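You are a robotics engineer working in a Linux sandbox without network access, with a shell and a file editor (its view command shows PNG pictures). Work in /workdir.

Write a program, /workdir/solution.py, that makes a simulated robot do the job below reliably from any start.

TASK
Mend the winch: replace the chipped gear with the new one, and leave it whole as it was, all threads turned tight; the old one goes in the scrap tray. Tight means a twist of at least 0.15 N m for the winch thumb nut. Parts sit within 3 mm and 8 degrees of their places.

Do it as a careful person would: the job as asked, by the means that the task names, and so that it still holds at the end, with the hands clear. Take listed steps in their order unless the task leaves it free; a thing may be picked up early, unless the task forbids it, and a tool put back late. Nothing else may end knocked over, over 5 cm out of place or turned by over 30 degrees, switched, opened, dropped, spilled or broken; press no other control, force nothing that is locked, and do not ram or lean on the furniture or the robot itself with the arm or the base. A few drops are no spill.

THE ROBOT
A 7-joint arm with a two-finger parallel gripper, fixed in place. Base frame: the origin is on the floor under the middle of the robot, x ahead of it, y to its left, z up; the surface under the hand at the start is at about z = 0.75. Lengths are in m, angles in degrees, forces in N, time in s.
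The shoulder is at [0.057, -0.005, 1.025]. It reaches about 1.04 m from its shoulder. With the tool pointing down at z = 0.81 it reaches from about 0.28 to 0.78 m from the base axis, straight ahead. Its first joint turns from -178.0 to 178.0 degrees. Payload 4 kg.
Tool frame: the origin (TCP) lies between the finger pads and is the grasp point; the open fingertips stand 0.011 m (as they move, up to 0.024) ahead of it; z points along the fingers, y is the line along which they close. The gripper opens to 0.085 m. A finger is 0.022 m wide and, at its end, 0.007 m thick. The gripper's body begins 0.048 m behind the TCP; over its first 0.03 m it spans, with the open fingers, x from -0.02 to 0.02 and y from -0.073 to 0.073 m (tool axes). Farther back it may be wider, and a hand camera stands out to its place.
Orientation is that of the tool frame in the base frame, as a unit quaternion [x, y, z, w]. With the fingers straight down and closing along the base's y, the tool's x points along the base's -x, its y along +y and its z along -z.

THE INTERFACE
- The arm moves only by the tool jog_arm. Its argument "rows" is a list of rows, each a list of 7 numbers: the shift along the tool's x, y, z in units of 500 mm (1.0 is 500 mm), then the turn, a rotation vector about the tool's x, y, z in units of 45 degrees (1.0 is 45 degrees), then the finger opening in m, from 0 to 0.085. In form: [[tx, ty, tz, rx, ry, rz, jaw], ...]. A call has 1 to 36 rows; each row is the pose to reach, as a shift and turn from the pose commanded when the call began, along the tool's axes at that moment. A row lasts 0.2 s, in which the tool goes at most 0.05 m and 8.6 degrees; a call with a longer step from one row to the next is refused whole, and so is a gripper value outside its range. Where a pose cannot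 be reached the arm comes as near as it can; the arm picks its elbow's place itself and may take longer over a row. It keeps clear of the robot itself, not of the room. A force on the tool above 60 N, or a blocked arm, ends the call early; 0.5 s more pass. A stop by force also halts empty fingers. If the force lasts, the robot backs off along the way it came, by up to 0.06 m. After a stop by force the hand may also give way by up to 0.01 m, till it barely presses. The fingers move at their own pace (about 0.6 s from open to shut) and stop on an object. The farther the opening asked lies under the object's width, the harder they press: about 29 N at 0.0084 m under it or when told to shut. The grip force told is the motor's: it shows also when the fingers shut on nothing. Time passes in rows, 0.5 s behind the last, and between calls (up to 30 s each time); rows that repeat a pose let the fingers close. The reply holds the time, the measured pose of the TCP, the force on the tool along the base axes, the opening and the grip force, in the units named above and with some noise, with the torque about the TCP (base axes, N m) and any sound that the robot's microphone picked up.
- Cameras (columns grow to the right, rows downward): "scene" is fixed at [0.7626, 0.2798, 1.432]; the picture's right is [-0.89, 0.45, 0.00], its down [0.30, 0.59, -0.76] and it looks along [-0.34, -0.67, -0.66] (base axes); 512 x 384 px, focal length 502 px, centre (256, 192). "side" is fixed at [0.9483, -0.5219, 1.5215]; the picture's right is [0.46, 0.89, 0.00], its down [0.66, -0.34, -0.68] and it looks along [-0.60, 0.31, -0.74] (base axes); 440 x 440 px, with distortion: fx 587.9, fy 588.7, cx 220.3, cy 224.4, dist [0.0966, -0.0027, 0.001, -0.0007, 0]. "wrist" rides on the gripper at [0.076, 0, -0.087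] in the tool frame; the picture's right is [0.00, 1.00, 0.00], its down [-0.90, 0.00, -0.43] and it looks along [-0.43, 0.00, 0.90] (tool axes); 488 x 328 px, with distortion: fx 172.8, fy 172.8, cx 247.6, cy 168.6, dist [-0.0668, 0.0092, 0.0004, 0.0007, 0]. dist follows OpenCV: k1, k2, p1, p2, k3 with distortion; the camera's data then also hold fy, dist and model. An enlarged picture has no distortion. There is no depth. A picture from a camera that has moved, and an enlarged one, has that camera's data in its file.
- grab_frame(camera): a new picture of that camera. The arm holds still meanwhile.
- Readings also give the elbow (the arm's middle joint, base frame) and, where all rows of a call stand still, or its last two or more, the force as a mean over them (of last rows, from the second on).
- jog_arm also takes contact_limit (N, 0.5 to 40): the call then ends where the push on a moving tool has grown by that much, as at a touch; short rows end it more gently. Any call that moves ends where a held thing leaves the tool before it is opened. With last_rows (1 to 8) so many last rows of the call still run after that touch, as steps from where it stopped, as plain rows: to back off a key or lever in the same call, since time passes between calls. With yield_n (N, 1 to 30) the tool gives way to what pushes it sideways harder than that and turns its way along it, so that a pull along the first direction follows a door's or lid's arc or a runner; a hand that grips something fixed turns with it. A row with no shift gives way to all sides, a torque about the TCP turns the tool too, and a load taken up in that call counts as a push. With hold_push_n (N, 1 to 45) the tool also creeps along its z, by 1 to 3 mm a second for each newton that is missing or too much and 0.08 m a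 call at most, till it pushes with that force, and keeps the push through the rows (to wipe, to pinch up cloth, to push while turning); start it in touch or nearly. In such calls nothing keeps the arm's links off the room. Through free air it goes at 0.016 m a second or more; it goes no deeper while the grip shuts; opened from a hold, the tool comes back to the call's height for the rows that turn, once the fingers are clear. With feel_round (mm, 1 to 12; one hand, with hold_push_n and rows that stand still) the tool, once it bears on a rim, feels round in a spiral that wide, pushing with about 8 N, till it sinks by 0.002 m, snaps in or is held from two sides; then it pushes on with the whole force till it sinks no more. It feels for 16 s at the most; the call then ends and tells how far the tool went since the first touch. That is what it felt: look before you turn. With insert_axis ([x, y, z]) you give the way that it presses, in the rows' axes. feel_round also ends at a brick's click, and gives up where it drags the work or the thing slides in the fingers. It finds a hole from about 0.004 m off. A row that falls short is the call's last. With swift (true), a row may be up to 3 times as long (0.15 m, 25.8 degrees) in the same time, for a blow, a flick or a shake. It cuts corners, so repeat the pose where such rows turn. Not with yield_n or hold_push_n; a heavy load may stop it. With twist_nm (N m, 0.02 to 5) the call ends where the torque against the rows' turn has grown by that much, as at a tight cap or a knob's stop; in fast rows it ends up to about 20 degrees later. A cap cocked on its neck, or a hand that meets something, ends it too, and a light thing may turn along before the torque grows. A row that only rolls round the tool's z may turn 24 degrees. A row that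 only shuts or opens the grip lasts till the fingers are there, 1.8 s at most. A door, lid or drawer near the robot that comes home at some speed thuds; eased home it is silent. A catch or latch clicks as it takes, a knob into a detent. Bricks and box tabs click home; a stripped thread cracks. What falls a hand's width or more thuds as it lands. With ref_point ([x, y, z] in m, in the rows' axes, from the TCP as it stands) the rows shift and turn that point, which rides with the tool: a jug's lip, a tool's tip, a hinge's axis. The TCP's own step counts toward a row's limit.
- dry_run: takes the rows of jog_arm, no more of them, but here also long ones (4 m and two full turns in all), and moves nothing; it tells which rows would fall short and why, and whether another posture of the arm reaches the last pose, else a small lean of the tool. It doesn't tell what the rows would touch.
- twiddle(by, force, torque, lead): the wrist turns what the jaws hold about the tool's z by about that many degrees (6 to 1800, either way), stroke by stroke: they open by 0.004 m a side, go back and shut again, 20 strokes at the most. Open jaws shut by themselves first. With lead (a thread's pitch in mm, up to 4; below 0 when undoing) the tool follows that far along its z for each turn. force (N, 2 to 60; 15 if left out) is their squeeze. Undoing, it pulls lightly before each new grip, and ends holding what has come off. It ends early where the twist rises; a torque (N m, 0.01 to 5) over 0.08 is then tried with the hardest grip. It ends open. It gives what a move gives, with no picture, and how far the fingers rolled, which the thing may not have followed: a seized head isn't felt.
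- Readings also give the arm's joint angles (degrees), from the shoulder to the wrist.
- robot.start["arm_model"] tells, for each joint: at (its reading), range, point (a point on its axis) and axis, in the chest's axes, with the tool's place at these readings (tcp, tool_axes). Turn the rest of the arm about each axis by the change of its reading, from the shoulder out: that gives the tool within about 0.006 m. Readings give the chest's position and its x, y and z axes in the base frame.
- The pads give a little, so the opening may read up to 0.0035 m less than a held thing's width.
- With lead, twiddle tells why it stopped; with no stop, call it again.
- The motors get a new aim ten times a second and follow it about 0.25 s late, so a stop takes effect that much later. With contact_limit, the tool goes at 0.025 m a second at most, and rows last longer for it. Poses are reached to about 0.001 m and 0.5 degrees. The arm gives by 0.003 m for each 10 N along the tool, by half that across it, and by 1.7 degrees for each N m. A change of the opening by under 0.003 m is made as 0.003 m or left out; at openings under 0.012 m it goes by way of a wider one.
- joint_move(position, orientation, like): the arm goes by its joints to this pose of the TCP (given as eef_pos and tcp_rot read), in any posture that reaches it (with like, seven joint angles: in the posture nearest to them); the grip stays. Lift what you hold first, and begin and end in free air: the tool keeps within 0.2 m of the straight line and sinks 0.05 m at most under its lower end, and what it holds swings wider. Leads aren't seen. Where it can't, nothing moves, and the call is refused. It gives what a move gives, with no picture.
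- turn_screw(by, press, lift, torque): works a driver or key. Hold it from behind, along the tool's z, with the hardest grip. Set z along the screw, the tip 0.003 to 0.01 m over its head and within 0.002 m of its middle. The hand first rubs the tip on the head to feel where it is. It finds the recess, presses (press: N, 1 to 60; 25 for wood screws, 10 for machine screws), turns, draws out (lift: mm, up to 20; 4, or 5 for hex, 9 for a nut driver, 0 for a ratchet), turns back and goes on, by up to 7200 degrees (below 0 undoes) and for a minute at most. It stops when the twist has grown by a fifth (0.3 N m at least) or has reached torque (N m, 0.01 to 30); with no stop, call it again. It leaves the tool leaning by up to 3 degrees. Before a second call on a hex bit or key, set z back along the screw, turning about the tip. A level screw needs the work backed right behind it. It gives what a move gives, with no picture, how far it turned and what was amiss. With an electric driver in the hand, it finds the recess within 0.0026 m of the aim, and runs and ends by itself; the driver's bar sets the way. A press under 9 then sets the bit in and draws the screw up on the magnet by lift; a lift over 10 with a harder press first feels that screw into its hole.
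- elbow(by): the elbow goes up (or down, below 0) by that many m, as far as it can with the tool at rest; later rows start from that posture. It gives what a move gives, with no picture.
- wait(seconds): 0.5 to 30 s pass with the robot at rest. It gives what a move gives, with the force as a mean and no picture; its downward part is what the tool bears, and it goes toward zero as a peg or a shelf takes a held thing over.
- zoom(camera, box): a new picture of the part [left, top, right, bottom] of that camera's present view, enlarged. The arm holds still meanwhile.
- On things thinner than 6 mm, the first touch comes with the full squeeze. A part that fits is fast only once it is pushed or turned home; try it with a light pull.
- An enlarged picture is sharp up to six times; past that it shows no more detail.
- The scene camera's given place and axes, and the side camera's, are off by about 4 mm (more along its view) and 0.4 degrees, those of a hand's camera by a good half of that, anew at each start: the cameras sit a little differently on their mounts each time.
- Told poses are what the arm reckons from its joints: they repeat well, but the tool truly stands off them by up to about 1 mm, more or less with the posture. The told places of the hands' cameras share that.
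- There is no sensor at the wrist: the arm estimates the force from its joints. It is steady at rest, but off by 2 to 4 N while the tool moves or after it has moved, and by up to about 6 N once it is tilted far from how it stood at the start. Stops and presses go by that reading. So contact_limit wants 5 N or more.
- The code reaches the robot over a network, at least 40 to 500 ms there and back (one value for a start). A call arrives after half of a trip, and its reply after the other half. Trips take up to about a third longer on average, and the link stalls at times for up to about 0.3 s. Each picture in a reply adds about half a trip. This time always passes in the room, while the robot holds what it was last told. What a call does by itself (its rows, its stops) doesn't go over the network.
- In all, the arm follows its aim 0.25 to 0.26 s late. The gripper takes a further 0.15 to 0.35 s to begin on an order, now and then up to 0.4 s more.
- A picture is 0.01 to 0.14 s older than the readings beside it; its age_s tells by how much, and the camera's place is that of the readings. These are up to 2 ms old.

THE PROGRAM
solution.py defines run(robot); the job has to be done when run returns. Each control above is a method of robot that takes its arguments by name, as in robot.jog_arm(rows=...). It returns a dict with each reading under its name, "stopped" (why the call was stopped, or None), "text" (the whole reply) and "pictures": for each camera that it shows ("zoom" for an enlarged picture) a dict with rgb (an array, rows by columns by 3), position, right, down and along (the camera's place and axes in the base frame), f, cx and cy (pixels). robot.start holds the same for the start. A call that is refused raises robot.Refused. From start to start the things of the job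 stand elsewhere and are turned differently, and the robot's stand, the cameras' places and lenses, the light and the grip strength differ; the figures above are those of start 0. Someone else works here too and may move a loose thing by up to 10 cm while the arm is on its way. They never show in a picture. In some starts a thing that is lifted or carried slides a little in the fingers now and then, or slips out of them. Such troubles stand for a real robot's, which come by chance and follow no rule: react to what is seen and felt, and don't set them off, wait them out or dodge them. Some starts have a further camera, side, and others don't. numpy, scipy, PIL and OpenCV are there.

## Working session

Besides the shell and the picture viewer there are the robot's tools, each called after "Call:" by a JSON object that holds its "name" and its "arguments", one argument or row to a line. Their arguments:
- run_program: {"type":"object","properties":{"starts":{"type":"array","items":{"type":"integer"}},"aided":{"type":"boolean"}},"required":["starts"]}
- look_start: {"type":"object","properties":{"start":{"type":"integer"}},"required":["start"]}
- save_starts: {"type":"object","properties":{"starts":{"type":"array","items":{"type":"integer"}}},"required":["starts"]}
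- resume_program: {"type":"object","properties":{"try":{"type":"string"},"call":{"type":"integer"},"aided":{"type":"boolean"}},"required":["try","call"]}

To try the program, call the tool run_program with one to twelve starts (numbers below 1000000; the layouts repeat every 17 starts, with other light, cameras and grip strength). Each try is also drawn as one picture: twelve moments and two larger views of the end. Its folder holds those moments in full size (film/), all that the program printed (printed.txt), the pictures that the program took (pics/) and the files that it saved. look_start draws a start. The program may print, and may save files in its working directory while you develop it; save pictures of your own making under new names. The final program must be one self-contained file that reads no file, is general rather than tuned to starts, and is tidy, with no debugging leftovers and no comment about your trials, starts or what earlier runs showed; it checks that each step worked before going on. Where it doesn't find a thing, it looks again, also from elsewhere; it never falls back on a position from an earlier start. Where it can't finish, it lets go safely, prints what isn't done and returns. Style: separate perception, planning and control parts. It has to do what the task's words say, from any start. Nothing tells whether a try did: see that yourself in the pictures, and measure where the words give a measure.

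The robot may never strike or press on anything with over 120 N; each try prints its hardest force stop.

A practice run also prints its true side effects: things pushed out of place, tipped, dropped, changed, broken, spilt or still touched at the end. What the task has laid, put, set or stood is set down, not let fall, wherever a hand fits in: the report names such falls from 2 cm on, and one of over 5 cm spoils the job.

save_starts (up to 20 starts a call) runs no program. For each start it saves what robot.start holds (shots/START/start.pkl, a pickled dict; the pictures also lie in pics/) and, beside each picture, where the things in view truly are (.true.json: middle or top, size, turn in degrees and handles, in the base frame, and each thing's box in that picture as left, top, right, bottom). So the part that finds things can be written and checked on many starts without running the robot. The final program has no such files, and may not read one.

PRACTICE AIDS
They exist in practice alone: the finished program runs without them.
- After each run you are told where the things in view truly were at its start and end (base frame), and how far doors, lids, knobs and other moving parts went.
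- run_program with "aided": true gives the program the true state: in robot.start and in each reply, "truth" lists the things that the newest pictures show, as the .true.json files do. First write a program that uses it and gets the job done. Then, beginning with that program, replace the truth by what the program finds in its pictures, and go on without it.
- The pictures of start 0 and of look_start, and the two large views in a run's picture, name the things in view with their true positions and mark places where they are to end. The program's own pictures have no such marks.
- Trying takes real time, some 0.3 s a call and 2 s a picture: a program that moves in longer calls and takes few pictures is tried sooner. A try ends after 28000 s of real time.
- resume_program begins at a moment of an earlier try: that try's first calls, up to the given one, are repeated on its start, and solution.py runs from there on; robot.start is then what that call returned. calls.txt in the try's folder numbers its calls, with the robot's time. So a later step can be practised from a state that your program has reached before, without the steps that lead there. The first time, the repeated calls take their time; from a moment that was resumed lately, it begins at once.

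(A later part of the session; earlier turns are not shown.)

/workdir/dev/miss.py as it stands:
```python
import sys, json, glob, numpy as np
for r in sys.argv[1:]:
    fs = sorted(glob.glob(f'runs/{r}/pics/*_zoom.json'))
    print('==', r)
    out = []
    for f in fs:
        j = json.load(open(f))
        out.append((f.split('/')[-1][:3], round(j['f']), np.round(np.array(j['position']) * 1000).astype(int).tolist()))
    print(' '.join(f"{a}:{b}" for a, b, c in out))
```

View /workdir/runs/039_start52804/film.png

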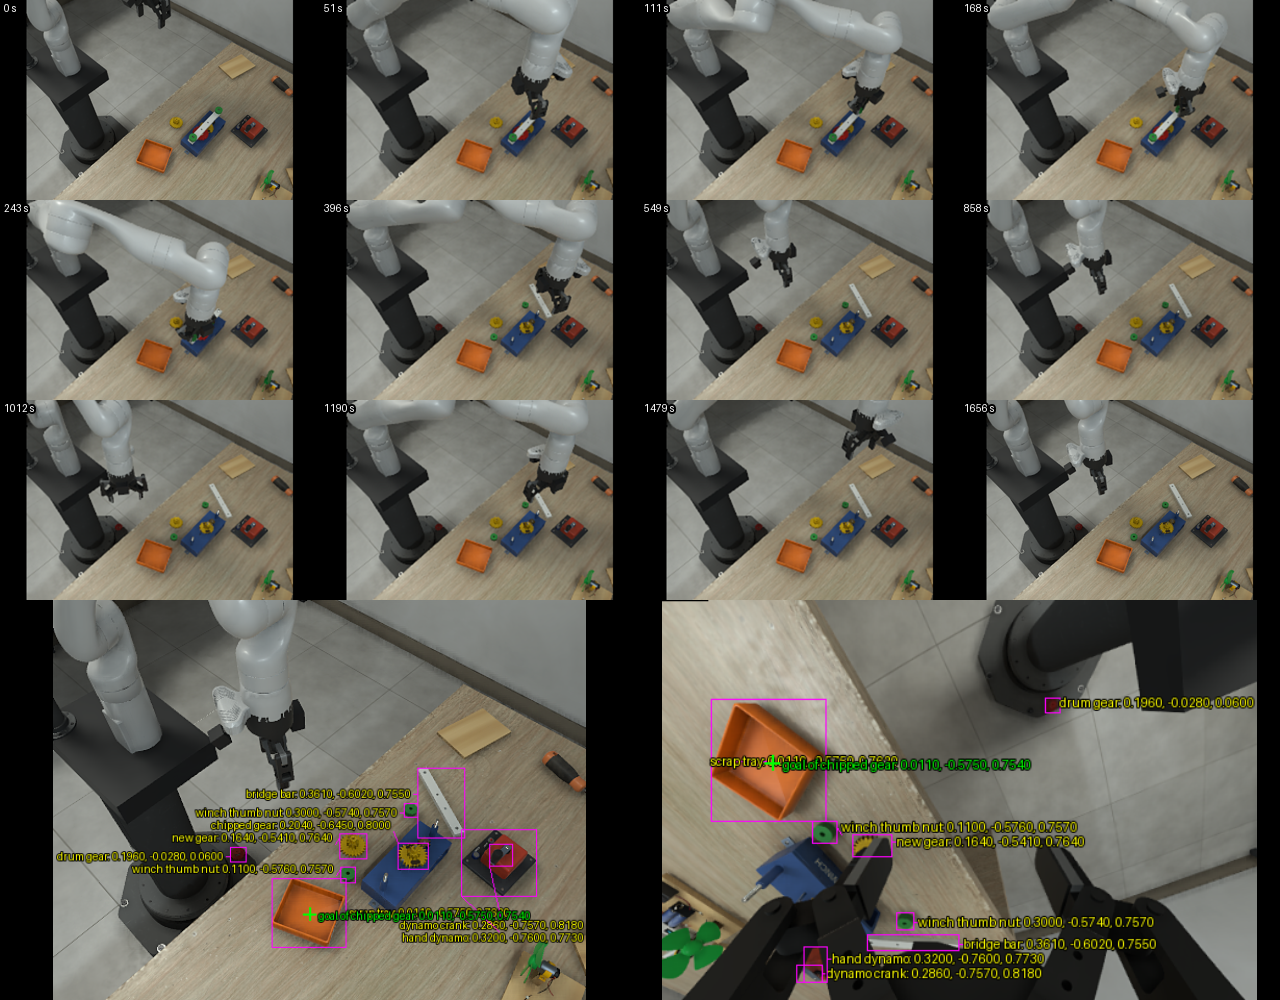

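```bash
cd /workdir; cat > solution.py <<'E'
def run(robot):
    print(robot.start["text"][:900])
    if "twiddle" not in robot.start["text"]:
        for _ in range(3):
            robot.grab_frame(camera="scene")
E
grep -n "^class Bench" -A140 dev/solution_v5_1bfc.py | sed -n '1,140p' | cut -d- -f2- 
```

```text
847:class Bench:
    """What is known to be where."""

    CELL, HALF = 2.0, 360.0

    def __init__(self):
        self.z = BENCH_Z
        self.winch, self.tray = Thing("winch", FRAME), Thing("scrap tray", TRAY)
        self.motor = Thing("motor pinion", MOTOR, (MOTOR_X, DECK_Z))
        self.nuts = [Thing(f"{which} thumb nut", NUT, (x, NUT_Z), STUD_TIP_Z, NUT_HOLDS, 3.0)
                     for which, x in zip(("first", "second"), STUDS_X)]
        self.bar = Thing("bridge bar", BAR, (0, BAR_Z), STUD_TIP_Z, BAR_HOLDS, 1.7)
        self.drum = Thing("drum gear", DRUM, (DRUM_X, DECK_Z), SHAFT_TIP_Z, DRUM_HOLDS, 18.0)
        self.old, self.new = (Thing(name, GEAR, (GEAR_X, DECK_Z), SHAFT_TIP_Z, GEAR_HOLDS, 20.0)
                              for name in ("chipped gear", "new gear"))
        self.loose = [self.tray, self.new, self.old, self.drum, self.bar, *self.nuts]
        self.held = None
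        self.origin, self.clutter = None, np.zeros((int(2 * self.HALF / self.CELL),) * 2, bool)

    def seat(self, part):
        return self.winch.pose * part.seat

    def set_whole_winch(self, pose):
        self.winch.pose, self.winch.lost, self.z, self.origin = pose, False, pose.p[2], pose.p[:2] - self.HALF
        for part in (self.motor, self.old, self.drum, self.bar, *self.nuts):
            part.pose, part.lost, part.mounted = self.seat(part), False, True

    def place(self, part, pose):
        """Notes where a part was found: on its pin, upright on the bench, or some other way."""
        on_winch = self.seat(part).inv() * pose
        part.mounted = bool(np.linalg.norm(on_winch.p[:2]) < 2.5 and on_winch.tilt < 5
                            and -3 < on_winch.p[2] < part.pin_z - part.seat.p[2]
                            and (part.shape is not BAR or abs(on_winch.yaw) < 2))
        if part.mounted:
            pose = Pose.upright(pose.p, pose.yaw)
        elif pose.tilt < 8 and abs(pose.p[2] - self.z) < 2.5:
            pose = Pose.upright(pose.p, pose.yaw).at_height(self.z)
        part.pose, part.lost = pose, False

    def stands_on_bench(self, part):
        return part.pose.tilt < 0.1 and abs(part.pose.p[2] - self.z) < 1

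    def in_tray(self, part):
        corners = (self.tray.pose.inv() * part.pose)(part.shape.corners)
        return (np.abs(corners[:, :2]) < TRAY.corners[:, :2].max(0)).all() and corners[:, 2].min() < TRAY_FLOOR + 3

    def solids(self, *but):
        return [(thing.shape, thing.pose) for thing in (self.winch, self.motor, *self.loose)
                if not thing.lost and thing is not self.held and thing not in but]

    def cells(self, points):
        """The map's cell under each point, as an index."""
        cells = np.clip(np.round((points[..., :2] - self.origin) / self.CELL), 0, len(self.clutter) - 1).astype(int)
        return cells[..., 0], cells[..., 1]

    def heights(self, *but):
        """How high the known things stand over each cell of the map."""
        heights = np.zeros(self.clutter.shape, np.float32)
        slabs = [pose(slab.corners) for shape, pose in self.solids(*but) for slab in shape.slabs]
        for corners in sorted(slabs, key=lambda corners: corners[:, 2].max()):
            hull = cv2.convexHull(np.column_stack(self.cells(corners)[::-1]).astype(np.int32))
            cv2.fillConvexPoly(heights, hull, float(corners[:, 2].max() - self.z))
        return heights

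    def relief(self, *but):
        return np.maximum(self.heights(*but), self.clutter * CLUTTER_HEIGHT)

    def map_clutter(self, views):
        """Marks all that is neither bare bench nor a known thing, the bench's edge included."""
        known = ndimage.binary_dilation(self.heights() > 0, iterations=9)
        cells = np.moveaxis(np.indices(known.shape), 0, -1)
        points = np.dstack([self.origin + cells * self.CELL, np.full(known.shape, self.z)])
        sample = np.vstack([trace(rectangle(168 + gap, 72 + gap), 0, 8)[0] for gap in (60, 110, 160)])
        free = known | bare_bench(views, points, self.winch.pose(sample))
        free = ndimage.binary_opening(~ndimage.binary_opening(~free, np.ones((2, 2))), iterations=4)
        regions = ndimage.label(free)[0]
        self.clutter = regions != regions[self.cells(self.winch.pose.p)]

    def keep_off(self, point):
        """Marks the bench around a point as taken."""
        self.clutter[self.cells(point + lattice(span(20, 1), span(20, 1), [0]))] = True


class Room:
    """Tells how much room there is, sideways, around points over the bench."""

    LEVEL = 2.0

    def __init__(self, bench, relief):
        self.bench = bench
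        self.gaps = np.stack([self.distances(relief > level)
                              for level in np.arange(0, CLUTTER_HEIGHT + 3, self.LEVEL)])

    def distances(self, taken):
        return np.minimum(cv2.distanceTransform((~taken).astype(np.uint8), cv2.DIST_L2, 5), 99) * self.bench.CELL

    def gap(self, points):
        """The least gap over the last axis of the points."""
        levels = np.clip((points[..., 2] - self.bench.z - 1) // self.LEVEL, 0, len(self.gaps) - 1).astype(int)
        return self.gaps[(levels, *self.bench.cells(points))].min(-1)


def plan_crossing(bench, start, target, points, least):
    """Waypoints to over a pose, as low as points that ride with the hand allow, given how far above
    the bench they must keep. A leaning hand straightens up for the way."""
    straight = [Pose.upright(within_reach(pose.at_height(bench.z + 160).p), pose.yaw)
                for pose in (start, target) if pose.tilt > 8]
    stops = [pose.at_height(0) for pose in (start, *straight, target)]
    swept = np.vstack([pose(points) for one, other in zip(stops, stops[1:]) for pose in (one, *route(one, other, 10))])
    ground = np.maximum(ndimage.maximum_filter(bench.relief(), 9) + 8, least)
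    height = bench.z + (ground[bench.cells(swept)] - swept[:, 2]).max()
    return [pose.at_height(height) for pose in stops[int(start.p[2] > height - 2):]]


def work_yaw(winch):
    """The hand's yaw for work on the winch: along it, the way round that suits the wrist."""
    return min((winch.yaw, winch.yaw + 180), key=lambda yaw: abs(wrist_angle(Pose.upright(winch.p, yaw))))


class Grasp:
    """A pose of the hand and the width on which it closes there. A part can be fitted from a
    working grasp."""

    def __init__(self, hand, width, working):
        self.hand, self.width, self.working = hand, width, working


def tried_before(part, hand):
    return sum(np.linalg.norm(hand.p - other.p) < 6 and np.linalg.norm(turn_vector(hand.R.T @ other.R)) < 25
               for other in part.grasps_tried)


def working_grasps(bench, part):
    """(merit, grasp) for taking a part that stands on the bench from straight above."""
    winch, width, room = bench.winch.pose, part.holds[0].width, Room(bench, bench.relief(part))
    for turn in (0, 180) if part.shape is BAR else range(0, 360, 15):
        yaw = turn + (part.pose.yaw if part.shape is BAR else work_yaw(winch))
        hand = Pose.upright(part.pose(UP * part.grip_z), yaw)
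        at_seat = Pose.upright(winch.p, winch.yaw + turn if part.shape is BAR else work_yaw(winch))
        gap = room.gap(hand(hand_skin(width)))
```

Call:
{"name": "resume_program", "arguments": {
  "try": "039_start52804",
  "call": 143,
  "aided": true
}}

```text
start 52804: the program ran to its end; ended at 360 s after 3 calls; force stops 0; side effects: none; picture: runs/040_start52804/film.png
truly, at the start (base frame, m): new gear middle [0.164, -0.541, 0.764], turned 108.0 degrees; drum gear middle [0.168, -0.645, 0.8], turned 180.0 degrees; bridge bar middle [0.192, -0.645, 0.821], turned 180.0 degrees; winch thumb nut middle [0.264, -0.645, 0.833], turned 180.0 degrees; winch thumb nut middle [0.12, -0.645, 0.833], turned 180.0 degrees; chipped gear middle [0.204, -0.645, 0.8], turned 180.0 degrees; scrap tray top [0.011, -0.575, 0.754], turned 22.0 degrees
truly, at the end (base frame, m): new gear middle [0.164, -0.541, 0.764], turned 108.0 degrees; drum gear middle [0.196, -0.028, 0.06], turned 163.0 degrees; bridge bar middle [0.361, -0.602, 0.755], turned -119.0 degrees; winch thumb nut middle [0.3, -0.574, 0.757], turned 68.0 degrees; winch thumb nut middle [0.11, -0.576, 0.757], turned 56.0 degrees; chipped gear middle [0.204, -0.645, 0.8], turned 180.0 degrees; scrap tray top [0.011, -0.575, 0.754], turned 22.0 degrees; dynamo crank middle [0.286, -0.757, 0.818], turned to 0.0 degrees (shut 0.0, open 360.0); hand dynamo middle [0.32, -0.76, 0.773], turned 175.0 degrees; scrap tray middle [0.011, -0.575, 0.762], turned 22.0 degrees; propeller middle [0.171, -0.889, 0.81], turned -172.0 degrees; plywood board middle [0.57, -0.55, 0.754], turned 166.0 degrees; fan switch middle [0.077, -0.913, 0.776], turned to -14.0 degrees (shut -14.0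, open 14.0); battery fan model middle [0.135, -0.935, 0.786], turned -172.0 degrees; double-a battery middle [0.13, -0.948, 0.768], turned -82.0 degrees; cross screwdriver middle [0.58, -0.8, 0.765], turned -105.0 degrees
truly, parts that move: dynamo crank turns from 0 (shut) to 360 (open) degrees: 0 at the start, 0 to 0 on the way, 0 at the end; tilting solar panel turns from 0 (shut) to 80 (open) degrees: -0 at the start, -0 to -0 on the way, -0 at the end; fan switch turns from -14 (shut) to 14 (open) degrees: -14 at the start, -14 to -14 on the way, -14 at the end
time: 360.0
eef_pos: [0.24, -0.5539, 0.8905]
tcp_rot: [1.0, 0.005, -0.001, 0.001]
force: [-0.1, -2.0, -0.1]
torque: [0.22, 0.12, -0.02]
opening: 0.038
grasp_force: 0.2
joint angles: [-89.9, 50.1, -38.4, 68.3, 30.4, 71.2, 52.9]
elbow: [0.0538, -0.32, 1.2981]
joints allow a turn about the tool's z of: [280.0, -140.0]
chest position: [0.0001, 0.0, 1.0249]
chest axes: [[1.0, 0.0, 0.0], [0.0, 1.0, 0.0], [0.0, 0.0, 1.0]]
```

Call:
{"name": "resume_program", "arguments": {
  "try": "039_start86110",
  "call": 313,
  "aided": true
}}

```text
start 86110: the program ran to its end; ended at 829 s after 3 calls; force stops 0; side effects: none; picture: runs/041_start86110/film.png
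truly, at the start (base frame, m): new gear middle [0.18, -0.492, 0.764], turned -164.0 degrees; drum gear middle [0.218, -0.595, 0.8], turned 180.0 degrees; bridge bar middle [0.242, -0.595, 0.821], turned 180.0 degrees; winch thumb nut middle [0.314, -0.595, 0.833], turned 180.0 degrees; winch thumb nut middle [0.17, -0.595, 0.833], turned 180.0 degrees; chipped gear middle [0.254, -0.595, 0.8], turned 180.0 degrees; scrap tray top [0.036, -0.51, 0.754], turned 154.0 degrees; scrap tray middle [0.036, -0.51, 0.762], turned 154.0 degrees; red holder lead middle [-0.164, -0.726, 0.751]; large pulley middle [-0.095, -0.765, 0.751], turned 167.0 degrees; drive belt middle [-0.094, -0.77, 0.751]; black holder lead middle [-0.187, -0.755, 0.751]; round motor middle [-0.067, -0.796, 0.756], turned 180.0 degrees
truly, at the end (base frame, m): new gear middle [0.254, -0.595, 0.8], turned -163.0 degrees; drum gear middle [0.218, -0.595, 0.8], turned 158.0 degrees; bridge bar middle [0.242, -0.595, 0.821], turned 180.0 degrees; winch thumb nut middle [0.314, -0.595, 0.833], turned 22.0 degrees; winch thumb nut middle [0.17, -0.595, 0.833], turned -59.0 degrees; chipped gear middle [0.033, -0.512, 0.768], turned 161.0 degrees; scrap tray top [0.036, -0.51, 0.754], turned 154.0 degrees; scrap tray middle [0.036, -0.51, 0.762], turned 154.0 degrees; dynamo crank middle [0.336, -0.707, 0.818], turned to 0.0 degrees (shut 0.0, open 360.0); hand dynamo middle [0.37, -0.71, 0.773], turned 175.0 degrees; propeller middle [0.221, -0.839, 0.81], turned -172.0 degrees; fan switch middle [0.127, -0.863, 0.776], turned to -14.0 degrees (shut -14.0, open 14.0); red motor lead middle [-0.06, -0.751, 0.751]; battery fan model middle [0.185, -0.885, 0.786], turned -172.0 degrees; black motor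 lead middle [-0.065, -0.751, 0.751]; double-a battery middle [0.165, -0.904, 0.768], turned 98.0 degrees
truly, parts that move: dynamo crank turns from 0 (shut) to 360 (open) degrees: 0 at the start, 0 to 0 on the way, 0 at the end; fan switch turns from -14 (shut) to 14 (open) degrees: -14 at the start, -14 to -14 on the way, -14 at the end
time: 827.1
eef_pos: [0.1706, -0.5958, 0.8519]
tcp_rot: [0.926, -0.379, -0.001, 0.0]
force: [2.6, -0.2, 0.1]
mean force: [2.62, -0.27, 0.31]
torque: [0.02, 0.36, -0.1]
opening: 0.0385
grasp_force: 0.1
joint angles: [-69.7, 50.7, 21.1, 66.0, -17.7, 66.3, 46.3]
elbow: [0.1679, -0.3089, 1.289]
chest position: [-0.0001, 0.0001, 1.0247]
chest axes: [[1.0, 0.0, 0.0], [0.0, 1.0, 0.0], [0.0, 0.0, 1.0]]
fingers rolled: 0.0
strokes: 2
stopped: the twist at the wrist rose to the torque asked for
```

```bash
cd /workdir; cp dev/solution_v5_1bfc.py solution.py; md5sum solution.py
```

```text
1bfc9fccaf505ad700d19dc99a6e9dc1  solution.py
```

```bash
cd /workdir; cat > solution.py <<'E'
def run(robot):
    print(robot.start["text"][:200], robot.start["stopped"], robot.start.get("heard"))
    for _ in range(5):
        r = robot.grab_frame(camera="scene")
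        print(r.get("time"), [(t["centre"], t.get("tilt")) for t in r.get("truth", []) if "drum" in t["name"]])
E
grep -n "^def plan_parking" -B32 -A42 dev/solution_v5_1bfc.py | cut -d- -f2-; sed -n 134,141p runs/039_start52804/calls.txt
```

```text
            places = part.pose(hold.middle + [x, 0, 0]) - hand(on_pad - UP * tip)
            tips = places[:, None] + hand(skin[skin[:, 2] < 0])
            fine = ((places[:, 2] + hand(skin)[:, 2].min() > bench.z + 1.2) & reachable(places, hand)
                    & reachable(places + 30 * hand.R[:, 2] + 90 * UP, hand)
                    & (part.pose.inv()(tips)[..., 2].min(1) > hold.floor))
            if not fine.any():
                continue
            points = places[fine, None] + hand(skin)
            gaps = np.minimum(room.gap(points), room.gap(points + 15 * hand.R[:, 2]))
            depths = (clutter[bench.cells(points)] * np.maximum(bench.z + CLUTTER_HEIGHT - points[..., 2], 0)).max(1)
            merits = 5 * cover[fine] + 4 * np.minimum(gaps, 8) - depths - 1000 * (gaps < 1.5)
            best = Pose(places[fine][merits.argmax()], hand.R)
            tilt = righting_lean(part.shape, hand.R.T @ part.pose.R[:, 2])[1]
            yield (merits.max() - tilt - 0.15 * hand.tilt - 0.3 * abs(hand.lean[0]) - 0.2 * abs(x)
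                   - 40 * tried_before(part, best)), Grasp(best, hold.width, False)


def plan_grasp(bench, part):
    """The best grasp for a part, a working one if there is any; None if the hand cannot get at it."""
    if part.mounted:
        hand = Pose.upright(part.pose(UP * part.grip_z), work_yaw(bench.winch.pose))
        return Grasp(hand, part.holds[0].width, True)
    choices = list(working_grasps(bench, part)) if bench.stands_on_bench(part) else []
    choices = choices or [choice for choice in any_grasps(bench, part) if choice[0] > -500]
    return max(choices, key=lambda choice: choice[0])[1] if choices else None


def load_skin(part):
    """Points on the hand and on the part that it holds."""
    return np.vstack([hand_skin(part.width), part.grip(part.shape.skin), part.grip(part.shape.corners)])


1054:def plan_parking(bench, start):
    """The hand's pose for setting the held part down as upright as it can: a short way off, clear of
    everything, far from the bench's edge and with room to take it again. None if there is none."""
    room, part = Room(bench, bench.relief()), bench.held
    lean, tilt = righting_lean(part.shape, part.grip.R[:, 2])
    spots = bench.winch.pose(lattice(span(280, 10), span(280, 10), [0]))
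    in_reach = level_distance(spots, within_reach(spots + UP * LOOK_HEIGHT, 5 if lean.tilt < 8 else 35)) < 1
    spots = spots[in_reach & (room.gap(spots[:, None]) > 20)]
    margins = room.distances(bench.clutter)[bench.cells(spots)]
    costs = 0.15 * level_distance(spots, start.p) + 0.35 * np.maximum(130 - margins, 0)
    skin, foot, choices = hand_skin(part.width), part.grip(part.shape.skin[::2]), []
    for turn in range(-180, 180, 30):
        hand = (Pose.turned(z=start.yaw + turn) * lean).at_height(-lean(load_skin(part))[:, 2].min())
        able = reachable(spots + hand.p, hand) & reachable(spots + hand.p + 90 * UP, hand)
        able = np.flatnonzero(able)[np.argsort(costs[able])[:500]]
        points = hand(skin)
        gaps = np.minimum(room.gap(spots[able, None] + hand(foot) * [1, 1, 0]), 30 if tilt < 10 else 70)
        hand_gaps = np.minimum(room.gap(spots[able, None] + points[points[:, 2] < CLUTTER_HEIGHT]), 20)
        turning = np.abs(wrap(hand.yaw - bearing(spots[able].T)) - wrist_angle(start))
        merits = gaps + hand_gaps - costs[able] - 0.12 * turning
        choices += [(merit, hand.moved(spot)) for merit, spot, gap
                    in zip(merits, spots[able], np.minimum(gaps, hand_gaps)) if gap >= 8]
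    return max(choices, key=lambda choice: choice[0])[1] if choices else None


def meshing_turn(gear, first_tooth, teeth, driver):
    """The least turn of a gear that brings a gap to the facing tooth of the pinion that drives it."""
    toward = bearing(gear.p - driver.p)
    tooth = wrap(driver.yaw - toward, 360 / PINION_TEETH)
    wanted = toward + 180 - tooth * PINION_TEETH / teeth + 180 / teeth
    return wrap(wanted - gear.yaw - first_tooth, 360 / teeth)


def plan_seating(bench, start):
    """The hand's pose that puts the held part on its seat."""
    part, grip, seat = bench.held, bench.held.grip, bench.seat(bench.held)
    if part.shape is NUT:
        wrist = np.clip(wrist_angle(start), -WRIST_RANGE, WRIST_RANGE)
        seat = Pose.upright(seat.p, bearing(seat.p) + wrist + grip.yaw)
    elif part.shape is not BAR:
        seat = Pose.upright(seat.p, work_yaw(bench.winch.pose) + grip.yaw)
        mesh = ((WHEEL_FIRST_TOOTH, WHEEL_TEETH, bench.motor.pose) if part.shape is GEAR
                else (0, DRUM_TEETH, bench.new.pose))
134 345.6 s zoom
135 346.6 s jog_arm
136 348.6 s jog_arm
137 350.3 s jog_arm
138 351.1 s jog_arm
139 352.2 s jog_arm
140 354.2 s jog_arm
141 356.9 s jog_arm
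```

Call:
{"name": "resume_program", "arguments": {
  "try": "039_start52804",
  "call": 141,
  "aided": true
}}

```text
start 52804: the program ran to its end; ended at 357 s after 5 calls; force stops 0; side effects: none; picture: runs/042_start52804/film.png
truly, at the start (base frame, m): new gear middle [0.164, -0.541, 0.764], turned 108.0 degrees; drum gear middle [0.168, -0.645, 0.8], turned 180.0 degrees; bridge bar middle [0.192, -0.645, 0.821], turned 180.0 degrees; winch thumb nut middle [0.264, -0.645, 0.833], turned 180.0 degrees; winch thumb nut middle [0.12, -0.645, 0.833], turned 180.0 degrees; chipped gear middle [0.204, -0.645, 0.8], turned 180.0 degrees; scrap tray top [0.011, -0.575, 0.754], turned 22.0 degrees
truly, at the end (base frame, m): new gear middle [0.164, -0.541, 0.764], turned 108.0 degrees; drum gear middle [0.208, -0.17, 0.116], turned 171.0 degrees; bridge bar middle [0.361, -0.602, 0.755], turned -119.0 degrees; winch thumb nut middle [0.3, -0.574, 0.757], turned 68.0 degrees; winch thumb nut middle [0.11, -0.576, 0.757], turned 56.0 degrees; chipped gear middle [0.204, -0.645, 0.8], turned 180.0 degrees; scrap tray top [0.011, -0.575, 0.754], turned 22.0 degrees; dynamo crank middle [0.286, -0.757, 0.818], turned to 0.0 degrees (shut 0.0, open 360.0); hand dynamo middle [0.32, -0.76, 0.773], turned 175.0 degrees; scrap tray middle [0.011, -0.575, 0.762], turned 22.0 degrees; plywood board middle [0.57, -0.55, 0.754], turned 166.0 degrees; propeller middle [0.171, -0.889, 0.81], turned -172.0 degrees; battery fan model middle [0.135, -0.935, 0.786], turned -172.0 degrees; fan switch middle [0.077, -0.913, 0.776], turned to -14.0 degrees (shut -14.0, open 14.0); fan second spring middle [0.112, -0.926, 0.768], slid to 0.0084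 (shut 0.0, open 0.009); cross screwdriver middle [0.58, -0.8, 0.765], turned -105.0 degrees
truly, parts that move: dynamo crank turns from 0 (shut) to 360 (open) degrees: 0 at the start, 0 to 0 on the way, 0 at the end; tilting solar panel turns from 0 (shut) to 80 (open) degrees: -0 at the start, -0 to -0 on the way, -0 at the end; fan switch turns from -14 (shut) to 14 (open) degrees: -14 at the start, -14 to -14 on the way, -14 at the end; fan second spring slides from 0 (shut) to 9 (open) mm: 8.4 at the start, 8.4 to 8.4 on the way, 8.4 at the end
time: 356.9
eef_pos: [0.2399, -0.5542, 0.8399]
tcp_rot: [1.0, 0.005, 0.002, -0.003]
force: [-0.1, -0.3, 0.1]
torque: [-0.06, 0.11, 0.02]
opening: 0.0
grasp_force: 27.2
joint angles: [-90.2, 53.8, -37. stopped in row 10: the held thing left the tool; the commanded pose is now the measured one None
None [([0.23, -0.399, 0.686], 110)]
None [([0.228, -0.378, 0.508], 104)]
None [([0.225, -0.358, 0.264], 28)]
None [([0.221, -0.321, 0.042], 159)]
None [([0.213, -0.224, 0.111], 144)]
```

```bash
cd /workdir; cp solution.py dev/probe_drop.py; cp dev/solution_v5_1bfc.py solution.py; md5sum solution.py; grep -h "slipped" runs/0[0-3]*/printed.txt | sort | uniq -c; grep -l "slipped" runs/0[0-3]*/printed.txt; grep -c "injected" $(grep -l "slipped" runs/0[0-3]*/printed.txt)
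```

```text
1bfc9fccaf505ad700d19dc99a6e9dc1  solution.py
      6 Trouble while trying to fit the bridge bar: the part has slipped out of the fingers
      2 Trouble while trying to fit the drum gear: the part has slipped out of the fingers
      5 Trouble while trying to fit the new gear: the part has slipped out of the fingers
      7 Trouble while trying to put the chipped gear in the scrap tray: the part has slipped out of the fingers
      1 Trouble while trying to screw the first thumb nut on tight: the part has slipped out of the fingers
      1 Trouble while trying to screw the second thumb nut on tight: the part has slipped out of the fingers
      9 Trouble while trying to take off the bridge bar: the part has slipped out of the fingers
      6 Trouble while trying to take off the drum gear: the part has slipped out of the fingers
      6 Trouble while trying to take off the first thumb nut: the part has slipped out of the fingers
      5 Trouble while trying to take off the second thumb nut: the part has slipped out of the fingers
runs/016_start3/printed.txt
runs/018_start3/printed.txt
runs/019_start1/printed.txt
runs/019_start11/printed.txt
runs/022_start13/printed.txt
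runs/023_start16/printed.txt
runs/023_start17/printed.txt
runs/023_start18/printed.txt
runs/024_start19/printed.txt
runs/024_start20/printed.txt
runs/024_start21/printed.txt
runs/024_start22/printed.txt
runs/031_start27/printed.txt
runs/031_start28/printed.txt
runs/031_start29/printed.txt
runs/031_start30/printed.txt
runs/039_start52804/printed.txt
runs/016_start3/printed.txt:0
runs/018_start3/printed.txt:0
runs/019_start1/printed.txt:0
runs/019_start11/printed.txt:0
runs/022_start13/printed.txt:0
runs/023_start16/printed.txt:4
runs/023_start17/printed.txt:1
runs/023_start18/printed.txt:3
runs/024_start19/printed.txt:7
runs/024_start20/printed.txt:5
runs/024_start21/printed.txt:2
runs/024_start22/printed.txt:5
runs/031_start27/printed.txt:7
runs/031_start28/printed.txt:5
runs/031_start29/printed.txt:5
runs/031_start30/printed.txt:6
runs/039_start52804/printed.txt:0
```

Call:
{"name": "run_program", "arguments": {
  "starts": [163824,174926,186028,197130,208232,219334,230436,241538],
  "aided": false
}}

```text
start 163824: the program ran to its end; ended at 870 s after 326 calls; force stops 0; side effects: none; picture: runs/043_start163824/film.png
truly, at the start (base frame, m): new gear middle [0.301, -0.389, 0.764], turned 61.0 degrees; drum gear middle [0.268, -0.495, 0.8], turned 180.0 degrees; bridge bar middle [0.292, -0.495, 0.821], turned 180.0 degrees; winch thumb nut middle [0.364, -0.495, 0.833], turned 180.0 degrees; winch thumb nut middle [0.22, -0.495, 0.833], turned 180.0 degrees; chipped gear middle [0.304, -0.495, 0.8], turned 180.0 degrees; scrap tray top [0.111, -0.437, 0.754], turned 126.0 degrees; dynamo crank middle [0.386, -0.607, 0.818], turned to 0.0 degrees (shut 0.0, open 360.0); scrap tray middle [0.111, -0.437, 0.762], turned 126.0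 degrees; hand dynamo middle [0.42, -0.61, 0.773], turned 175.0 degrees; plywood board middle [0.67, -0.4, 0.754], turned 166.0 degrees
truly, at the end (base frame, m): new gear middle [0.304, -0.495, 0.8], turned 62.0 degrees; drum gear middle [0.268, -0.495, 0.8], turned -176.0 degrees; bridge bar middle [0.291, -0.496, 0.821], turned 180.0 degrees; winch thumb nut middle [0.364, -0.495, 0.833], turned 5.0 degrees; winch thumb nut middle [0.22, -0.495, 0.833], turned 16.0 degrees; chipped gear middle [0.111, -0.438, 0.768], turned 163.0 degrees; scrap tray top [0.111, -0.437, 0.754], turned 126.0 degrees; dynamo crank middle [0.386, -0.607, 0.818], turned to 0.0 degrees (shut 0.0, open 360.0); hand dynamo middle [0.42, -0.61, 0.773], turned 175.0 degrees; propeller middle [0.271, -0.739, 0.81], turned -172.0 degrees; scrap tray middle [0.111, -0.437, 0.762], turned 126.0 degrees; fan switch middle [0.177, -0.763, 0.776], turned to -14.0 degrees (shut -14.0, open 14.0); propeller middle [0.39, -0.808, 0.812], turned 138.0 degrees; battery fan model middle [0.235, -0.785, 0.786], turned -172.0 degrees; double-a battery middle [0.23, -0.798, 0.768], turned -82.0 degrees; double-a battery middle [0.216, -0.804, 0.768], turned 98.0 degrees
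truly, parts that move: dynamo crank turns from 0 (shut) to 360 (open) degrees: 0 at the start, 0 to 0 on the way, 0 at the end; fan switch turns from -14 (shut) to 14 (open) degrees: -14 at the start, -14 to -14 on the way, -14 at the end; fan second spring slides from 0 (shut) to 9 (open) mm: 8.4 at the start, 8.4 to 8.4 on the way, 8.4 at the end; lamp head turns from 0 (shut) to 60 (open) degrees: -0 at the start, -0 to -0 on the way, -0 at the end; round motor shaft turns from 0 (shut) to 360 (open) degrees: -0 at the start, -0 to -0 on the way, -0 at the end
Done: find the winch
Done: look over the bench
Done: take off the first thumb nut
Done: take off the second thumb nut
Done: take off the bridge bar
Done: take off the drum gear
Done: put the chipped gear in the scrap tray
Done: fit the new gear
Done: fit the drum gear
Done: fit the bridge bar
Done: screw the first thumb nut on tight
Done: screw the second thumb nut on tight
Done: check that the chipped gear is still in the tray
The winch is mended.

start 174926: the program ran to its end; ended at 891 s after 314 calls; force stops 0; side effects: none; picture: runs/043_start174926/film.png
truly, at the start (base frame, m): new gear middle [0.344, -0.597, 0.764], turned -155.0 degrees; drum gear middle [0.168, -0.645, 0.8], turned 180.0 degrees; bridge bar middle [0.192, -0.645, 0.821], turned 180.0 degrees; winch thumb nut middle [0.264, -0.645, 0.833], turned 180.0 degrees; winch thumb nut middle [0.12, -0.645, 0.833], turned 180.0 degrees; chipped gear middle [0.204, -0.645, 0.8], turned 180.0 degrees; scrap tray top [0.132, -0.531, 0.754], turned -97.0 degrees; plywood board middle [0.57, -0.55, 0.754], turned 166.0 degrees
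truly, at the end (base frame, m): new gear middle [0.204, -0.645, 0.8], turned -164.0 degrees; drum gear middle [0.168, -0.645, 0.8], turned 174.0 degrees; bridge bar middle [0.191, -0.646, 0.821], turned 180.0 degrees; winch thumb nut middle [0.264, -0.645, 0.833], turned 23.0 degrees; winch thumb nut middle [0.12, -0.645, 0.833], turned -37.0 degrees; chipped gear middle [0.132, -0.532, 0.768], turned 177.0 degrees; scrap tray top [0.132, -0.531, 0.754], turned -97.0 degrees; dynamo crank middle [0.286, -0.757, 0.818], turned to 0.0 degrees (shut 0.0, open 360.0); hand dynamo middle [0.32, -0.76, 0.773], turned 175.0 degrees; scrap tray middle [0.132, -0.531, 0.762], turned -97.0 degrees; propeller middle [0.171, -0.889, 0.81], turned -172.0 degrees; fan switch middle [0.077, -0.913, 0.776], turned to -14.0 degrees (shut -14.0, open 14.0); battery fan model middle [0.135, -0.935, 0.786], turned -172.0 degrees; double-a battery middle [0.13, -0.948, 0.768], turned -82.0 degrees; double-a battery middle [0.115, -0.954, 0.768], turned 98.0 degrees; solar fan model middle [0.304, -1.011, 0.788], turned 138.0 degrees
truly, parts that move: dynamo crank turns from 0 (shut) to 360 (open) degrees: 0 at the start, 0 to 0 on the way, 0 at the end; fan switch turns from -14 (shut) to 14 (open) degrees: -14 at the start, -14 to -14 on the way, -14 at the end; fan second spring slides from 0 (shut) to 9 (open) mm: 8.4 at the start, 8.4 to 8.4 on the way, 8.4 at the end
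Done: find the winch
Done: look over the bench
Done: take off the first thumb nut
Done: take off the second thumb nut
Done: take off the bridge bar
Done: take off the drum gear
Done: put the chipped gear in the scrap tray
Done: fit the new gear
Done: fit the drum gear
Done: fit the bridge bar
Done: screw the first thumb nut on tight
Done: screw the second thumb nut on tight
Done: check that the chipped gear is still in the tray
The winch is mended.

start 186028: the program ran to its end; ended at 744 s after 316 calls; force stops 0; side effects: none; picture: runs/043_start186028/film.png
truly, at the start (base frame, m): new gear middle [0.345, -0.391, 0.764], turned 5.0 degrees; drum gear middle [0.168, -0.495, 0.8], turned 180.0 degrees; bridge bar middle [0.192, -0.495, 0.821], turned 180.0 degrees; winch thumb nut middle [0.264, -0.495, 0.833], turned 180.0 degrees; winch thumb nut middle [0.12, -0.495, 0.833], turned 180.0 degrees; chipped gear middle [0.204, -0.495, 0.8], turned 180.0 degrees; scrap tray top [0.051, -0.409, 0.754], turned -147.0 degrees; plywood board middle [0.57, -0.4, 0.754], turned 166.0 degrees
truly, at the end (base frame, m): new gear middle [0.204, -0.495, 0.8], turned -17.0 degrees; drum gear middle [0.168, -0.495, 0.8], turned -175.0 degrees; bridge bar middle [0.191, -0.494, 0.821], turned 180.0 degrees; winch thumb nut middle [0.264, -0.495, 0.833], turned 15.0 degrees; winch thumb nut middle [0.12, -0.495, 0.833], turned 4.0 degrees; chipped gear middle [0.05, -0.41, 0.768], turned 165.0 degrees; scrap tray top [0.051, -0.409, 0.754], turned -147.0 degrees; dynamo crank middle [0.286, -0.607, 0.818], turned to 0.0 degrees (shut 0.0, open 360.0); hand dynamo middle [0.32, -0.61, 0.773], turned 175.0 degrees; scrap tray middle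 [0.051, -0.409, 0.762], turned -147.0 degrees; propeller middle [0.171, -0.739, 0.81], turned -172.0 degrees; fan switch middle [0.077, -0.763, 0.776], turned to -14.0 degrees (shut -14.0, open 14.0); propeller middle [0.29, -0.808, 0.812], turned 138.0 degrees; battery fan model middle [0.135, -0.785, 0.786], turned -172.0 degrees; double-a battery middle [0.13, -0.798, 0.768], turned -82.0 degrees; double-a battery middle [0.116, -0.804, 0.768], turned 98.0 degrees
truly, parts that move: dynamo crank turns from 0 (shut) to 360 (open) degrees: 0 at the start, 0 to 0 on the way, 0 at the end; fan switch turns from -14 (shut) to 14 (open) degrees: -14 at the start, -14 to -14 on the way, -14 at the end; lamp head turns from 0 (shut) to 60 (open) degrees: -0 at the start, -0 to -0 on the way, -0 at the end; fan second spring slides from 0 (shut) to 9 (open) mm: 8.4 at the start, 8.4 to 8.4 on the way, 8.4 at the end
Done: find the winch
Done: look over the bench
Done: take off the first thumb nut
Done: take off the second thumb nut
Done: take off the bridge bar
Done: take off the drum gear
Done: put the chipped gear in the scrap tray
Done: fit the new gear
Done: fit the drum gear
Done: fit the bridge bar
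Done: screw the first thumb nut on tight
Done: screw the second thumb nut on tight
Done: check that the chipped gear is still in the tray
The winch is mended.

start 197130: the program ran to its end; ended at 823 s after 351 calls; force stops 0; side effects: none; picture: runs/043_start197130/film.png
truly, at the start (base frame, m): new gear middle [0.281, -0.51, 0.764], turned -108.0 degrees; drum gear middle [0.218, -0.645, 0.8], turned -180.0 degrees; bridge bar middle [0.242, -0.645, 0.821], turned -180.0 degrees; winch thumb nut middle [0.314, -0.645, 0.833], turned -180.0 degrees; winch thumb nut middle [0.17, -0.645, 0.833], turned -180.0 degrees; chipped gear middle [0.254, -0.645, 0.8], turned -180.0 degrees; scrap tray top [0.032, -0.658, 0.754], turned -155.0 degrees
truly, at the end (base frame, m): new gear middle [0.254, -0.645, 0.8], turned -165.0 degrees; drum gear middle [0.218, -0.645, 0.8], turned 119.0 degrees; bridge bar middle [0.241, -0.644, 0.821], turned 180.0 degrees; winch thumb nut middle [0.314, -0.645, 0.833], turned 18.0 degrees; winch thumb nut middle [0.17, -0.645, 0.833], turned 10.0 degrees; chipped gear middle [0.032, -0.657, 0.768], turned 161.0 degrees; scrap tray top [0.032, -0.658, 0.754], turned -155.0 degrees; dynamo crank middle [0.337, -0.757, 0.818], turned to 0.0 degrees (shut 0.0, open 360.0); hand dynamo middle [0.37, -0.76, 0.773], turned 175.0 degrees; propeller middle [0.221, -0.889, 0.81], turned -172.0 degrees; scrap tray middle [0.032, -0.658, 0.762], turned -155.0 degrees; fan switch middle [0.127, -0.913, 0.776], turned to -14.0 degrees (shut -14.0, open 14.0); battery fan model middle [0.185, -0.935, 0.786], turned -172.0 degrees; propeller middle [0.341, -0.958, 0.812], turned 138.0 degrees; double-a battery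 middle [0.18, -0.948, 0.768], turned -82.0 degrees; double-a battery middle [0.166, -0.954, 0.768], turned 98.0 degrees
truly, parts that move: dynamo crank turns from 0 (shut) to 360 (open) degrees: 0 at the start, 0 to 0 on the way, 0 at the end; fan switch turns from -14 (shut) to 14 (open) degrees: -14 at the start, -14 to -14 on the way, -14 at the end; lamp head turns from 0 (shut) to 60 (open) degrees: -0 at the start, -0 to -0 on the way, -0 at the end; fan second spring slides from 0 (shut) to 9 (open) mm: 8.4 at the start, 8.4 to 8.4 on the way, 8.4 at the end
Done: find the winch
Done: look over the bench
Done: take off the first thumb nut
Done: take off the second thumb nut
Done: take off the bridge bar
Done: take off the drum gear
Done: put the chipped gear in the scrap tray
Done: fit the new gear
Trouble while trying to fit the drum gear: the part has slipped out of the fingers
Done: fit the drum gear
Done: fit the bridge bar
Done: screw the first thumb nut on tight
Done: screw the second thumb nut on tight
Done: check that the chipped gear is still in the tray
The winch is mended.

start 208232: the program ran to its end; ended at 876 s after 323 calls; force stops 0; side effects: none; picture: runs/043_start208232/film.png
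truly, at the start (base frame, m): new gear middle [0.228, -0.516, 0.764], turned -146.0 degrees; drum gear middle [0.268, -0.645, 0.8], turned 180.0 degrees; bridge bar middle [0.292, -0.645, 0.821], turned 180.0 degrees; winch thumb nut middle [0.364, -0.645, 0.833], turned 180.0 degrees; winch thumb nut middle [0.22, -0.645, 0.833], turned 180.0 degrees; chipped gear middle [0.304, -0.645, 0.8], turned 180.0 degrees; scrap tray top [0.111, -0.622, 0.754], turned 118.0 degrees; scrap tray middle [0.111, -0.622, 0.762], turned 118.0 degrees
truly, at the end (base frame, m): new gear middle [0.304, -0.645, 0.8], turned 164.0 degrees; drum gear middle [0.268, -0.645, 0.8], turned 171.0 degrees; bridge bar middle [0.292, -0.645, 0.821], turned 179.0 degrees; winch thumb nut middle [0.364, -0.645, 0.833], turned 16.0 degrees; winch thumb nut middle [0.22, -0.645, 0.833], turned 9.0 degrees; chipped gear middle [0.109, -0.623, 0.768], turned 165.0 degrees; scrap tray top [0.111, -0.622, 0.754], turned 118.0 degrees; dynamo crank middle [0.386, -0.757, 0.818], turned to 0.0 degrees (shut 0.0, open 360.0); hand dynamo middle [0.42, -0.76, 0.773], turned 175.0 degrees; scrap tray middle [0.111, -0.622, 0.762], turned 118.0 degrees; propeller middle [0.271, -0.889, 0.81], turned -172.0 degrees; fan switch middle [0.177, -0.913, 0.776], turned to -14.0 degrees (shut -14.0, open 14.0); battery fan model middle [0.235, -0.935, 0.786], turned -172.0 degrees; propeller middle [0.39, -0.958, 0.812], turned 138.0 degrees; double-a battery middle [0.23, -0.948, 0.768], turned -82.0 degrees; double-a battery middle [0.215, -0.954, 0.768], turned 98.0 degrees
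truly, parts that move: dynamo crank turns from 0 (shut) to 360 (open) degrees: 0 at the start, 0 to 0 on the way, 0 at the end; fan switch turns from -14 (shut) to 14 (open) degrees: -14 at the start, -14 to -14 on the way, -14 at the end; fan second spring slides from 0 (shut) to 9 (open) mm: 8.4 at the start, 8.4 to 8.4 on the way, 8.4 at the end
Done: find the winch
Done: look over the bench
Done: take off the first thumb nut
Done: take off the second thumb nut
Done: take off the bridge bar
Done: take off the drum gear
Done: put the chipped gear in the scrap tray
Done: fit the new gear
Done: fit the drum gear
Done: fit the bridge bar
Done: screw the first thumb nut on tight
Done: screw the second thumb nut on tight
Done: check that the chipped gear is still in the tray
The winch is mended.

start 219334: the program ran to its end; ended at 904 s after 335 calls; force stops 0; side effects: none; picture: runs/043_start219334/film.png
truly, at the start (base frame, m): new gear middle [0.656, -0.175, 0.764], turned -7.0 degrees; drum gear middle [0.575, -0.337, 0.8], turned -135.0 degrees; bridge bar middle [0.592, -0.32, 0.821], turned -135.0 degrees; winch thumb nut middle [0.643, -0.269, 0.833], turned -135.0 degrees; winch thumb nut middle [0.541, -0.371, 0.833], turned -135.0 degrees; chipped gear middle [0.6, -0.312, 0.8], turned -135.0 degrees; scrap tray top [0.442, -0.472, 0.754], turned 56.0 degrees
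truly, at the end (base frame, m): new gear middle [0.6, -0.312, 0.8], turned -15.0 degrees; drum gear middle [0.575, -0.337, 0.8], turned -139.0 degrees; bridge bar middle [0.592, -0.319, 0.821], turned -135.0 degrees; winch thumb nut middle [0.643, -0.269, 0.833], turned 75.0 degrees; winch thumb nut middle [0.541, -0.371, 0.833], turned 64.0 degrees; chipped gear middle [0.442, -0.474, 0.768], turned -155.0 degrees; scrap tray top [0.442, -0.473, 0.754], turned 56.0 degrees; dynamo crank middle [0.738, -0.332, 0.818], turned to 0.0 degrees (shut 0.0, open 360.0); hand dynamo middle [0.764, -0.311, 0.773], turned -140.0 degrees; propeller middle [0.75, -0.508, 0.81], turned -127.0 degrees; scrap tray middle [0.442, -0.473, 0.762], turned 56.0 degrees; fan switch middle [0.7, -0.591, 0.776], turned to -14.0 degrees (shut -14.0, open 14.0); propeller middle [0.883, -0.471, 0.812], turned -177.0 degrees; battery fan model middle [0.757, -0.566, 0.786], turned -127.0 degrees; double-a battery middle [0.763, -0.578, 0.768], turned -37.0 degrees; double-a battery middle [0.756, -0.592, 0.768], turned 143.0 degrees
truly, parts that move: dynamo crank turns from 0 (shut) to 360 (open) degrees: 0 at the start, 0 to 0 on the way, 0 at the end; fan switch turns from -14 (shut) to 14 (open) degrees: -14 at the start, -14 to -14 on the way, -14 at the end; lamp head turns from 0 (shut) to 60 (open) degrees: -0 at the start, -0 to -0 on the way, -0 at the end; fan second spring slides from 0 (shut) to 9 (open) mm: 8.4 at the start, 8.4 to 8.4 on the way, 8.4 at the end; round motor shaft turns from 0 (shut) to 360 (open) degrees: -0 at the start, -0 to -0 on the way, -0 at the end
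Done: find the winch
Done: look over the bench
Done: take off the first thumb nut
Done: take off the second thumb nut
Done: take off the bridge bar
Done: take off the drum gear
Done: put the chipped gear in the scrap tray
Done: fit the new gear
Done: fit the drum gear
Done: fit the bridge bar
Done: screw the first thumb nut on tight
Done: screw the second thumb nut on tight
Done: check that the chipped gear is still in the tray
The winch is mended.

start 230436: the program ran to its end; ended at 882 s after 385 calls; force stops 0; side effects: none; picture: runs/043_start230436/film.png
truly, at the start (base frame, m): new gear middle [0.4, -0.546, 0.764], turned 118.0 degrees; drum gear middle [0.268, -0.645, 0.8], turned 180.0 degrees; bridge bar middle [0.292, -0.645, 0.821], turned 180.0 degrees; winch thumb nut middle [0.364, -0.645, 0.833], turned 180.0 degrees; winch thumb nut middle [0.22, -0.645, 0.833], turned 180.0 degrees; chipped gear middle [0.304, -0.645, 0.8], turned 180.0 degrees; scrap tray top [0.076, -0.648, 0.754], turned -6.0 degrees
truly, at the end (base frame, m): new gear middle [0.304, -0.645, 0.8], turned 107.0 degrees; drum gear middle [0.268, -0.645, 0.8], turned 178.0 degrees; bridge bar middle [0.292, -0.644, 0.821], turned 180.0 degrees; winch thumb nut middle [0.364, -0.645, 0.833], turned 25.0 degrees; winch thumb nut middle [0.22, -0.645, 0.833], turned 25.0 degrees; chipped gear middle [0.076, -0.649, 0.768], turned 155.0 degrees; scrap tray top [0.076, -0.649, 0.754], turned -6.0 degrees; dynamo crank middle [0.386, -0.757, 0.818], turned to 0.0 degrees (shut 0.0, open 360.0); hand dynamo middle [0.42, -0.76, 0.773], turned 175.0 degrees; propeller middle [0.271, -0.889, 0.81], turned -172.0 degrees; scrap tray middle [0.076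, -0.649, 0.762], turned -6.0 degrees; fan switch middle [0.177, -0.913, 0.776], turned to -14.0 degrees (shut -14.0, open 14.0); battery fan model middle [0.235, -0.935, 0.786], turned -172.0 degrees; propeller middle [0.39, -0.958, 0.812], turned 138.0 degrees; double-a battery middle [0.23, -0.948, 0.768], turned -82.0 degrees; double-a battery middle [0.215, -0.954, 0.768], turned 98.0 degrees
truly, parts that move: dynamo crank turns from 0 (shut) to 360 (open) degrees: 0 at the start, 0 to 0 on the way, 0 at the end; fan switch turns from -14 (shut) to 14 (open) degrees: -14 at the start, -14 to -14 on the way, -14 at the end; lamp head turns from 0 (shut) to 60 (open) degrees: -0 at the start, -0 to -0 on the way, -0 at the end; fan second spring slides from 0 (shut) to 9 (open) mm: 8.4 at the start, 8.4 to 8.4 on the way, 8.4 at the end
Done: find the winch
Done: look over the bench
Done: take off the first thumb nut
Done: take off the second thumb nut
Done: take off the bridge bar
Done: take off the drum gear
Done: put the chipped gear in the scrap tray
Done: fit the new gear
Done: fit the drum gear
Trouble while trying to fit the bridge bar: the part has slipped out of the fingers
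Done: fit the bridge bar
Done: screw the first thumb nut on tight
Done: screw the second thumb nut on tight
Done: check that the chipped gear is still in the tray
The winch is mended.

start 241538: the program ran to its end; ended at 810 s after 332 calls; force stops 0; side effects: none; picture: runs/043_start241538/film.png
truly, at the start (base frame, m): new gear middle [0.164, -0.541, 0.764], turned 108.0 degrees; drum gear middle [0.168, -0.645, 0.8], turned 180.0 degrees; bridge bar middle [0.192, -0.645, 0.821], turned 180.0 degrees; winch thumb nut middle [0.264, -0.645, 0.833], turned 180.0 degrees; winch thumb nut middle [0.12, -0.645, 0.833], turned 180.0 degrees; chipped gear middle [0.204, -0.645, 0.8], turned 180.0 degrees; scrap tray top [0.011, -0.575, 0.754], turned 22.0 degrees; plywood board middle [0.57, -0.55, 0.754], turned 166.0 degrees
truly, at the end (base frame, m): new gear middle [0.204, -0.645, 0.8], turned 107.0 degrees; drum gear middle [0.168, -0.645, 0.8], turned 166.0 degrees; bridge bar middle [0.192, -0.645, 0.821], turned -180.0 degrees; winch thumb nut middle [0.264, -0.645, 0.833], turned 25.0 degrees; winch thumb nut middle [0.12, -0.645, 0.833], turned 7.0 degrees; chipped gear middle [0.01, -0.574, 0.768], turned 164.0 degrees; scrap tray top [0.011, -0.575, 0.754], turned 22.0 degrees; dynamo crank middle [0.286, -0.757, 0.818], turned to 0.0 degrees (shut 0.0, open 360.0); hand dynamo middle [0.32, -0.76, 0.773], turned 175.0 degrees; propeller middle [0.171, -0.889, 0.81], turned -172.0 degrees; scrap tray middle [0.011, -0.575, 0.762], turned 22.0 degrees; fan switch middle [0.077, -0.913, 0.776], turned to -14.0 degrees (shut -14.0, open 14.0); propeller middle [0.29, -0.958, 0.812], turned 138.0 degrees; battery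 fan model middle [0.135, -0.935, 0.786], turned -172.0 degrees; double-a battery middle [0.13, -0.948, 0.768], turned -82.0 degrees; double-a battery middle [0.115, -0.954, 0.768], turned 98.0 degrees
truly, parts that move: dynamo crank turns from 0 (shut) to 360 (open) degrees: 0 at the start, 0 to 0 on the way, 0 at the end; fan switch turns from -14 (shut) to 14 (open) degrees: -14 at the start, -14 to -14 on the way, -14 at the end; fan second spring slides from 0 (shut) to 9 (open) mm: 8.4 at the start, 8.4 to 8.4 on the way, 8.4 at the end
Done: find the winch
Done: look over the bench
Done: take off the first thumb nut
Done: take off the second thumb nut
Done: take off the bridge bar
Done: take off the drum gear
Done: put the chipped gear in the scrap tray
Done: fit the new gear
Done: fit the drum gear
Done: fit the bridge bar
Done: screw the first thumb nut on tight
Done: screw the second thumb nut on tight
Done: check that the chipped gear is still in the tray
The winch is mended.
```

```bash
cd /workdir; md5sum solution.py; python3 -m pyflakes solution.py; awk 'length>120' solution.py | wc -l; grep -n "open(\|pickle\|truth\|import " solution.py
```

```text
1bfc9fccaf505ad700d19dc99a6e9dc1  solution.py
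0
11:import copy
12:import itertools
13:from functools import cached_property, lru_cache
15:import cv2
16:import numpy as np
17:from scipy import ndimage
18:from scipy.spatial.transform import Rotation
python3.13: No module named pyflakes
```

```bash
cd /workdir; python3 dev/miss.py 039_start97212 | cut -c330-; grep -H "Trouble\|Not done" runs/039_*/printed.txt runs/043_*/printed.txt | cut -c1-150 | uniq -c; grep -l "The winch is mended" runs/039_*/printed.txt runs/043_*/printed.txt | wc -l
```

```text
:151 263:260 265:260 267:262 269:260 273:386 281:226 287:291 291:1026 297:880 338:892 340:1026 348:885 392:890 394:151 396:151 398:151 400:151
      1 runs/039_start52804/printed.txt:Trouble while trying to take off the drum gear: the part has slipped out of the fingers
      5 runs/039_start52804/printed.txt:Trouble while trying to take off the drum gear: the drum gear is nowhere to be seen
      1 runs/039_start52804/printed.txt:Not done: take off the drum gear; put the chipped gear in the scrap tray; fit the new gear; fit the drum gear; fit the
      1 runs/039_start97212/printed.txt:Trouble while trying to fit the bridge bar: the fingers did not close on the bridge bar
      1 runs/043_start197130/printed.txt:Trouble while trying to fit the drum gear: the part has slipped out of the fingers
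      1 runs/043_start230436/printed.txt:Trouble while trying to fit the bridge bar: the part has slipped out of the fingers
19
```

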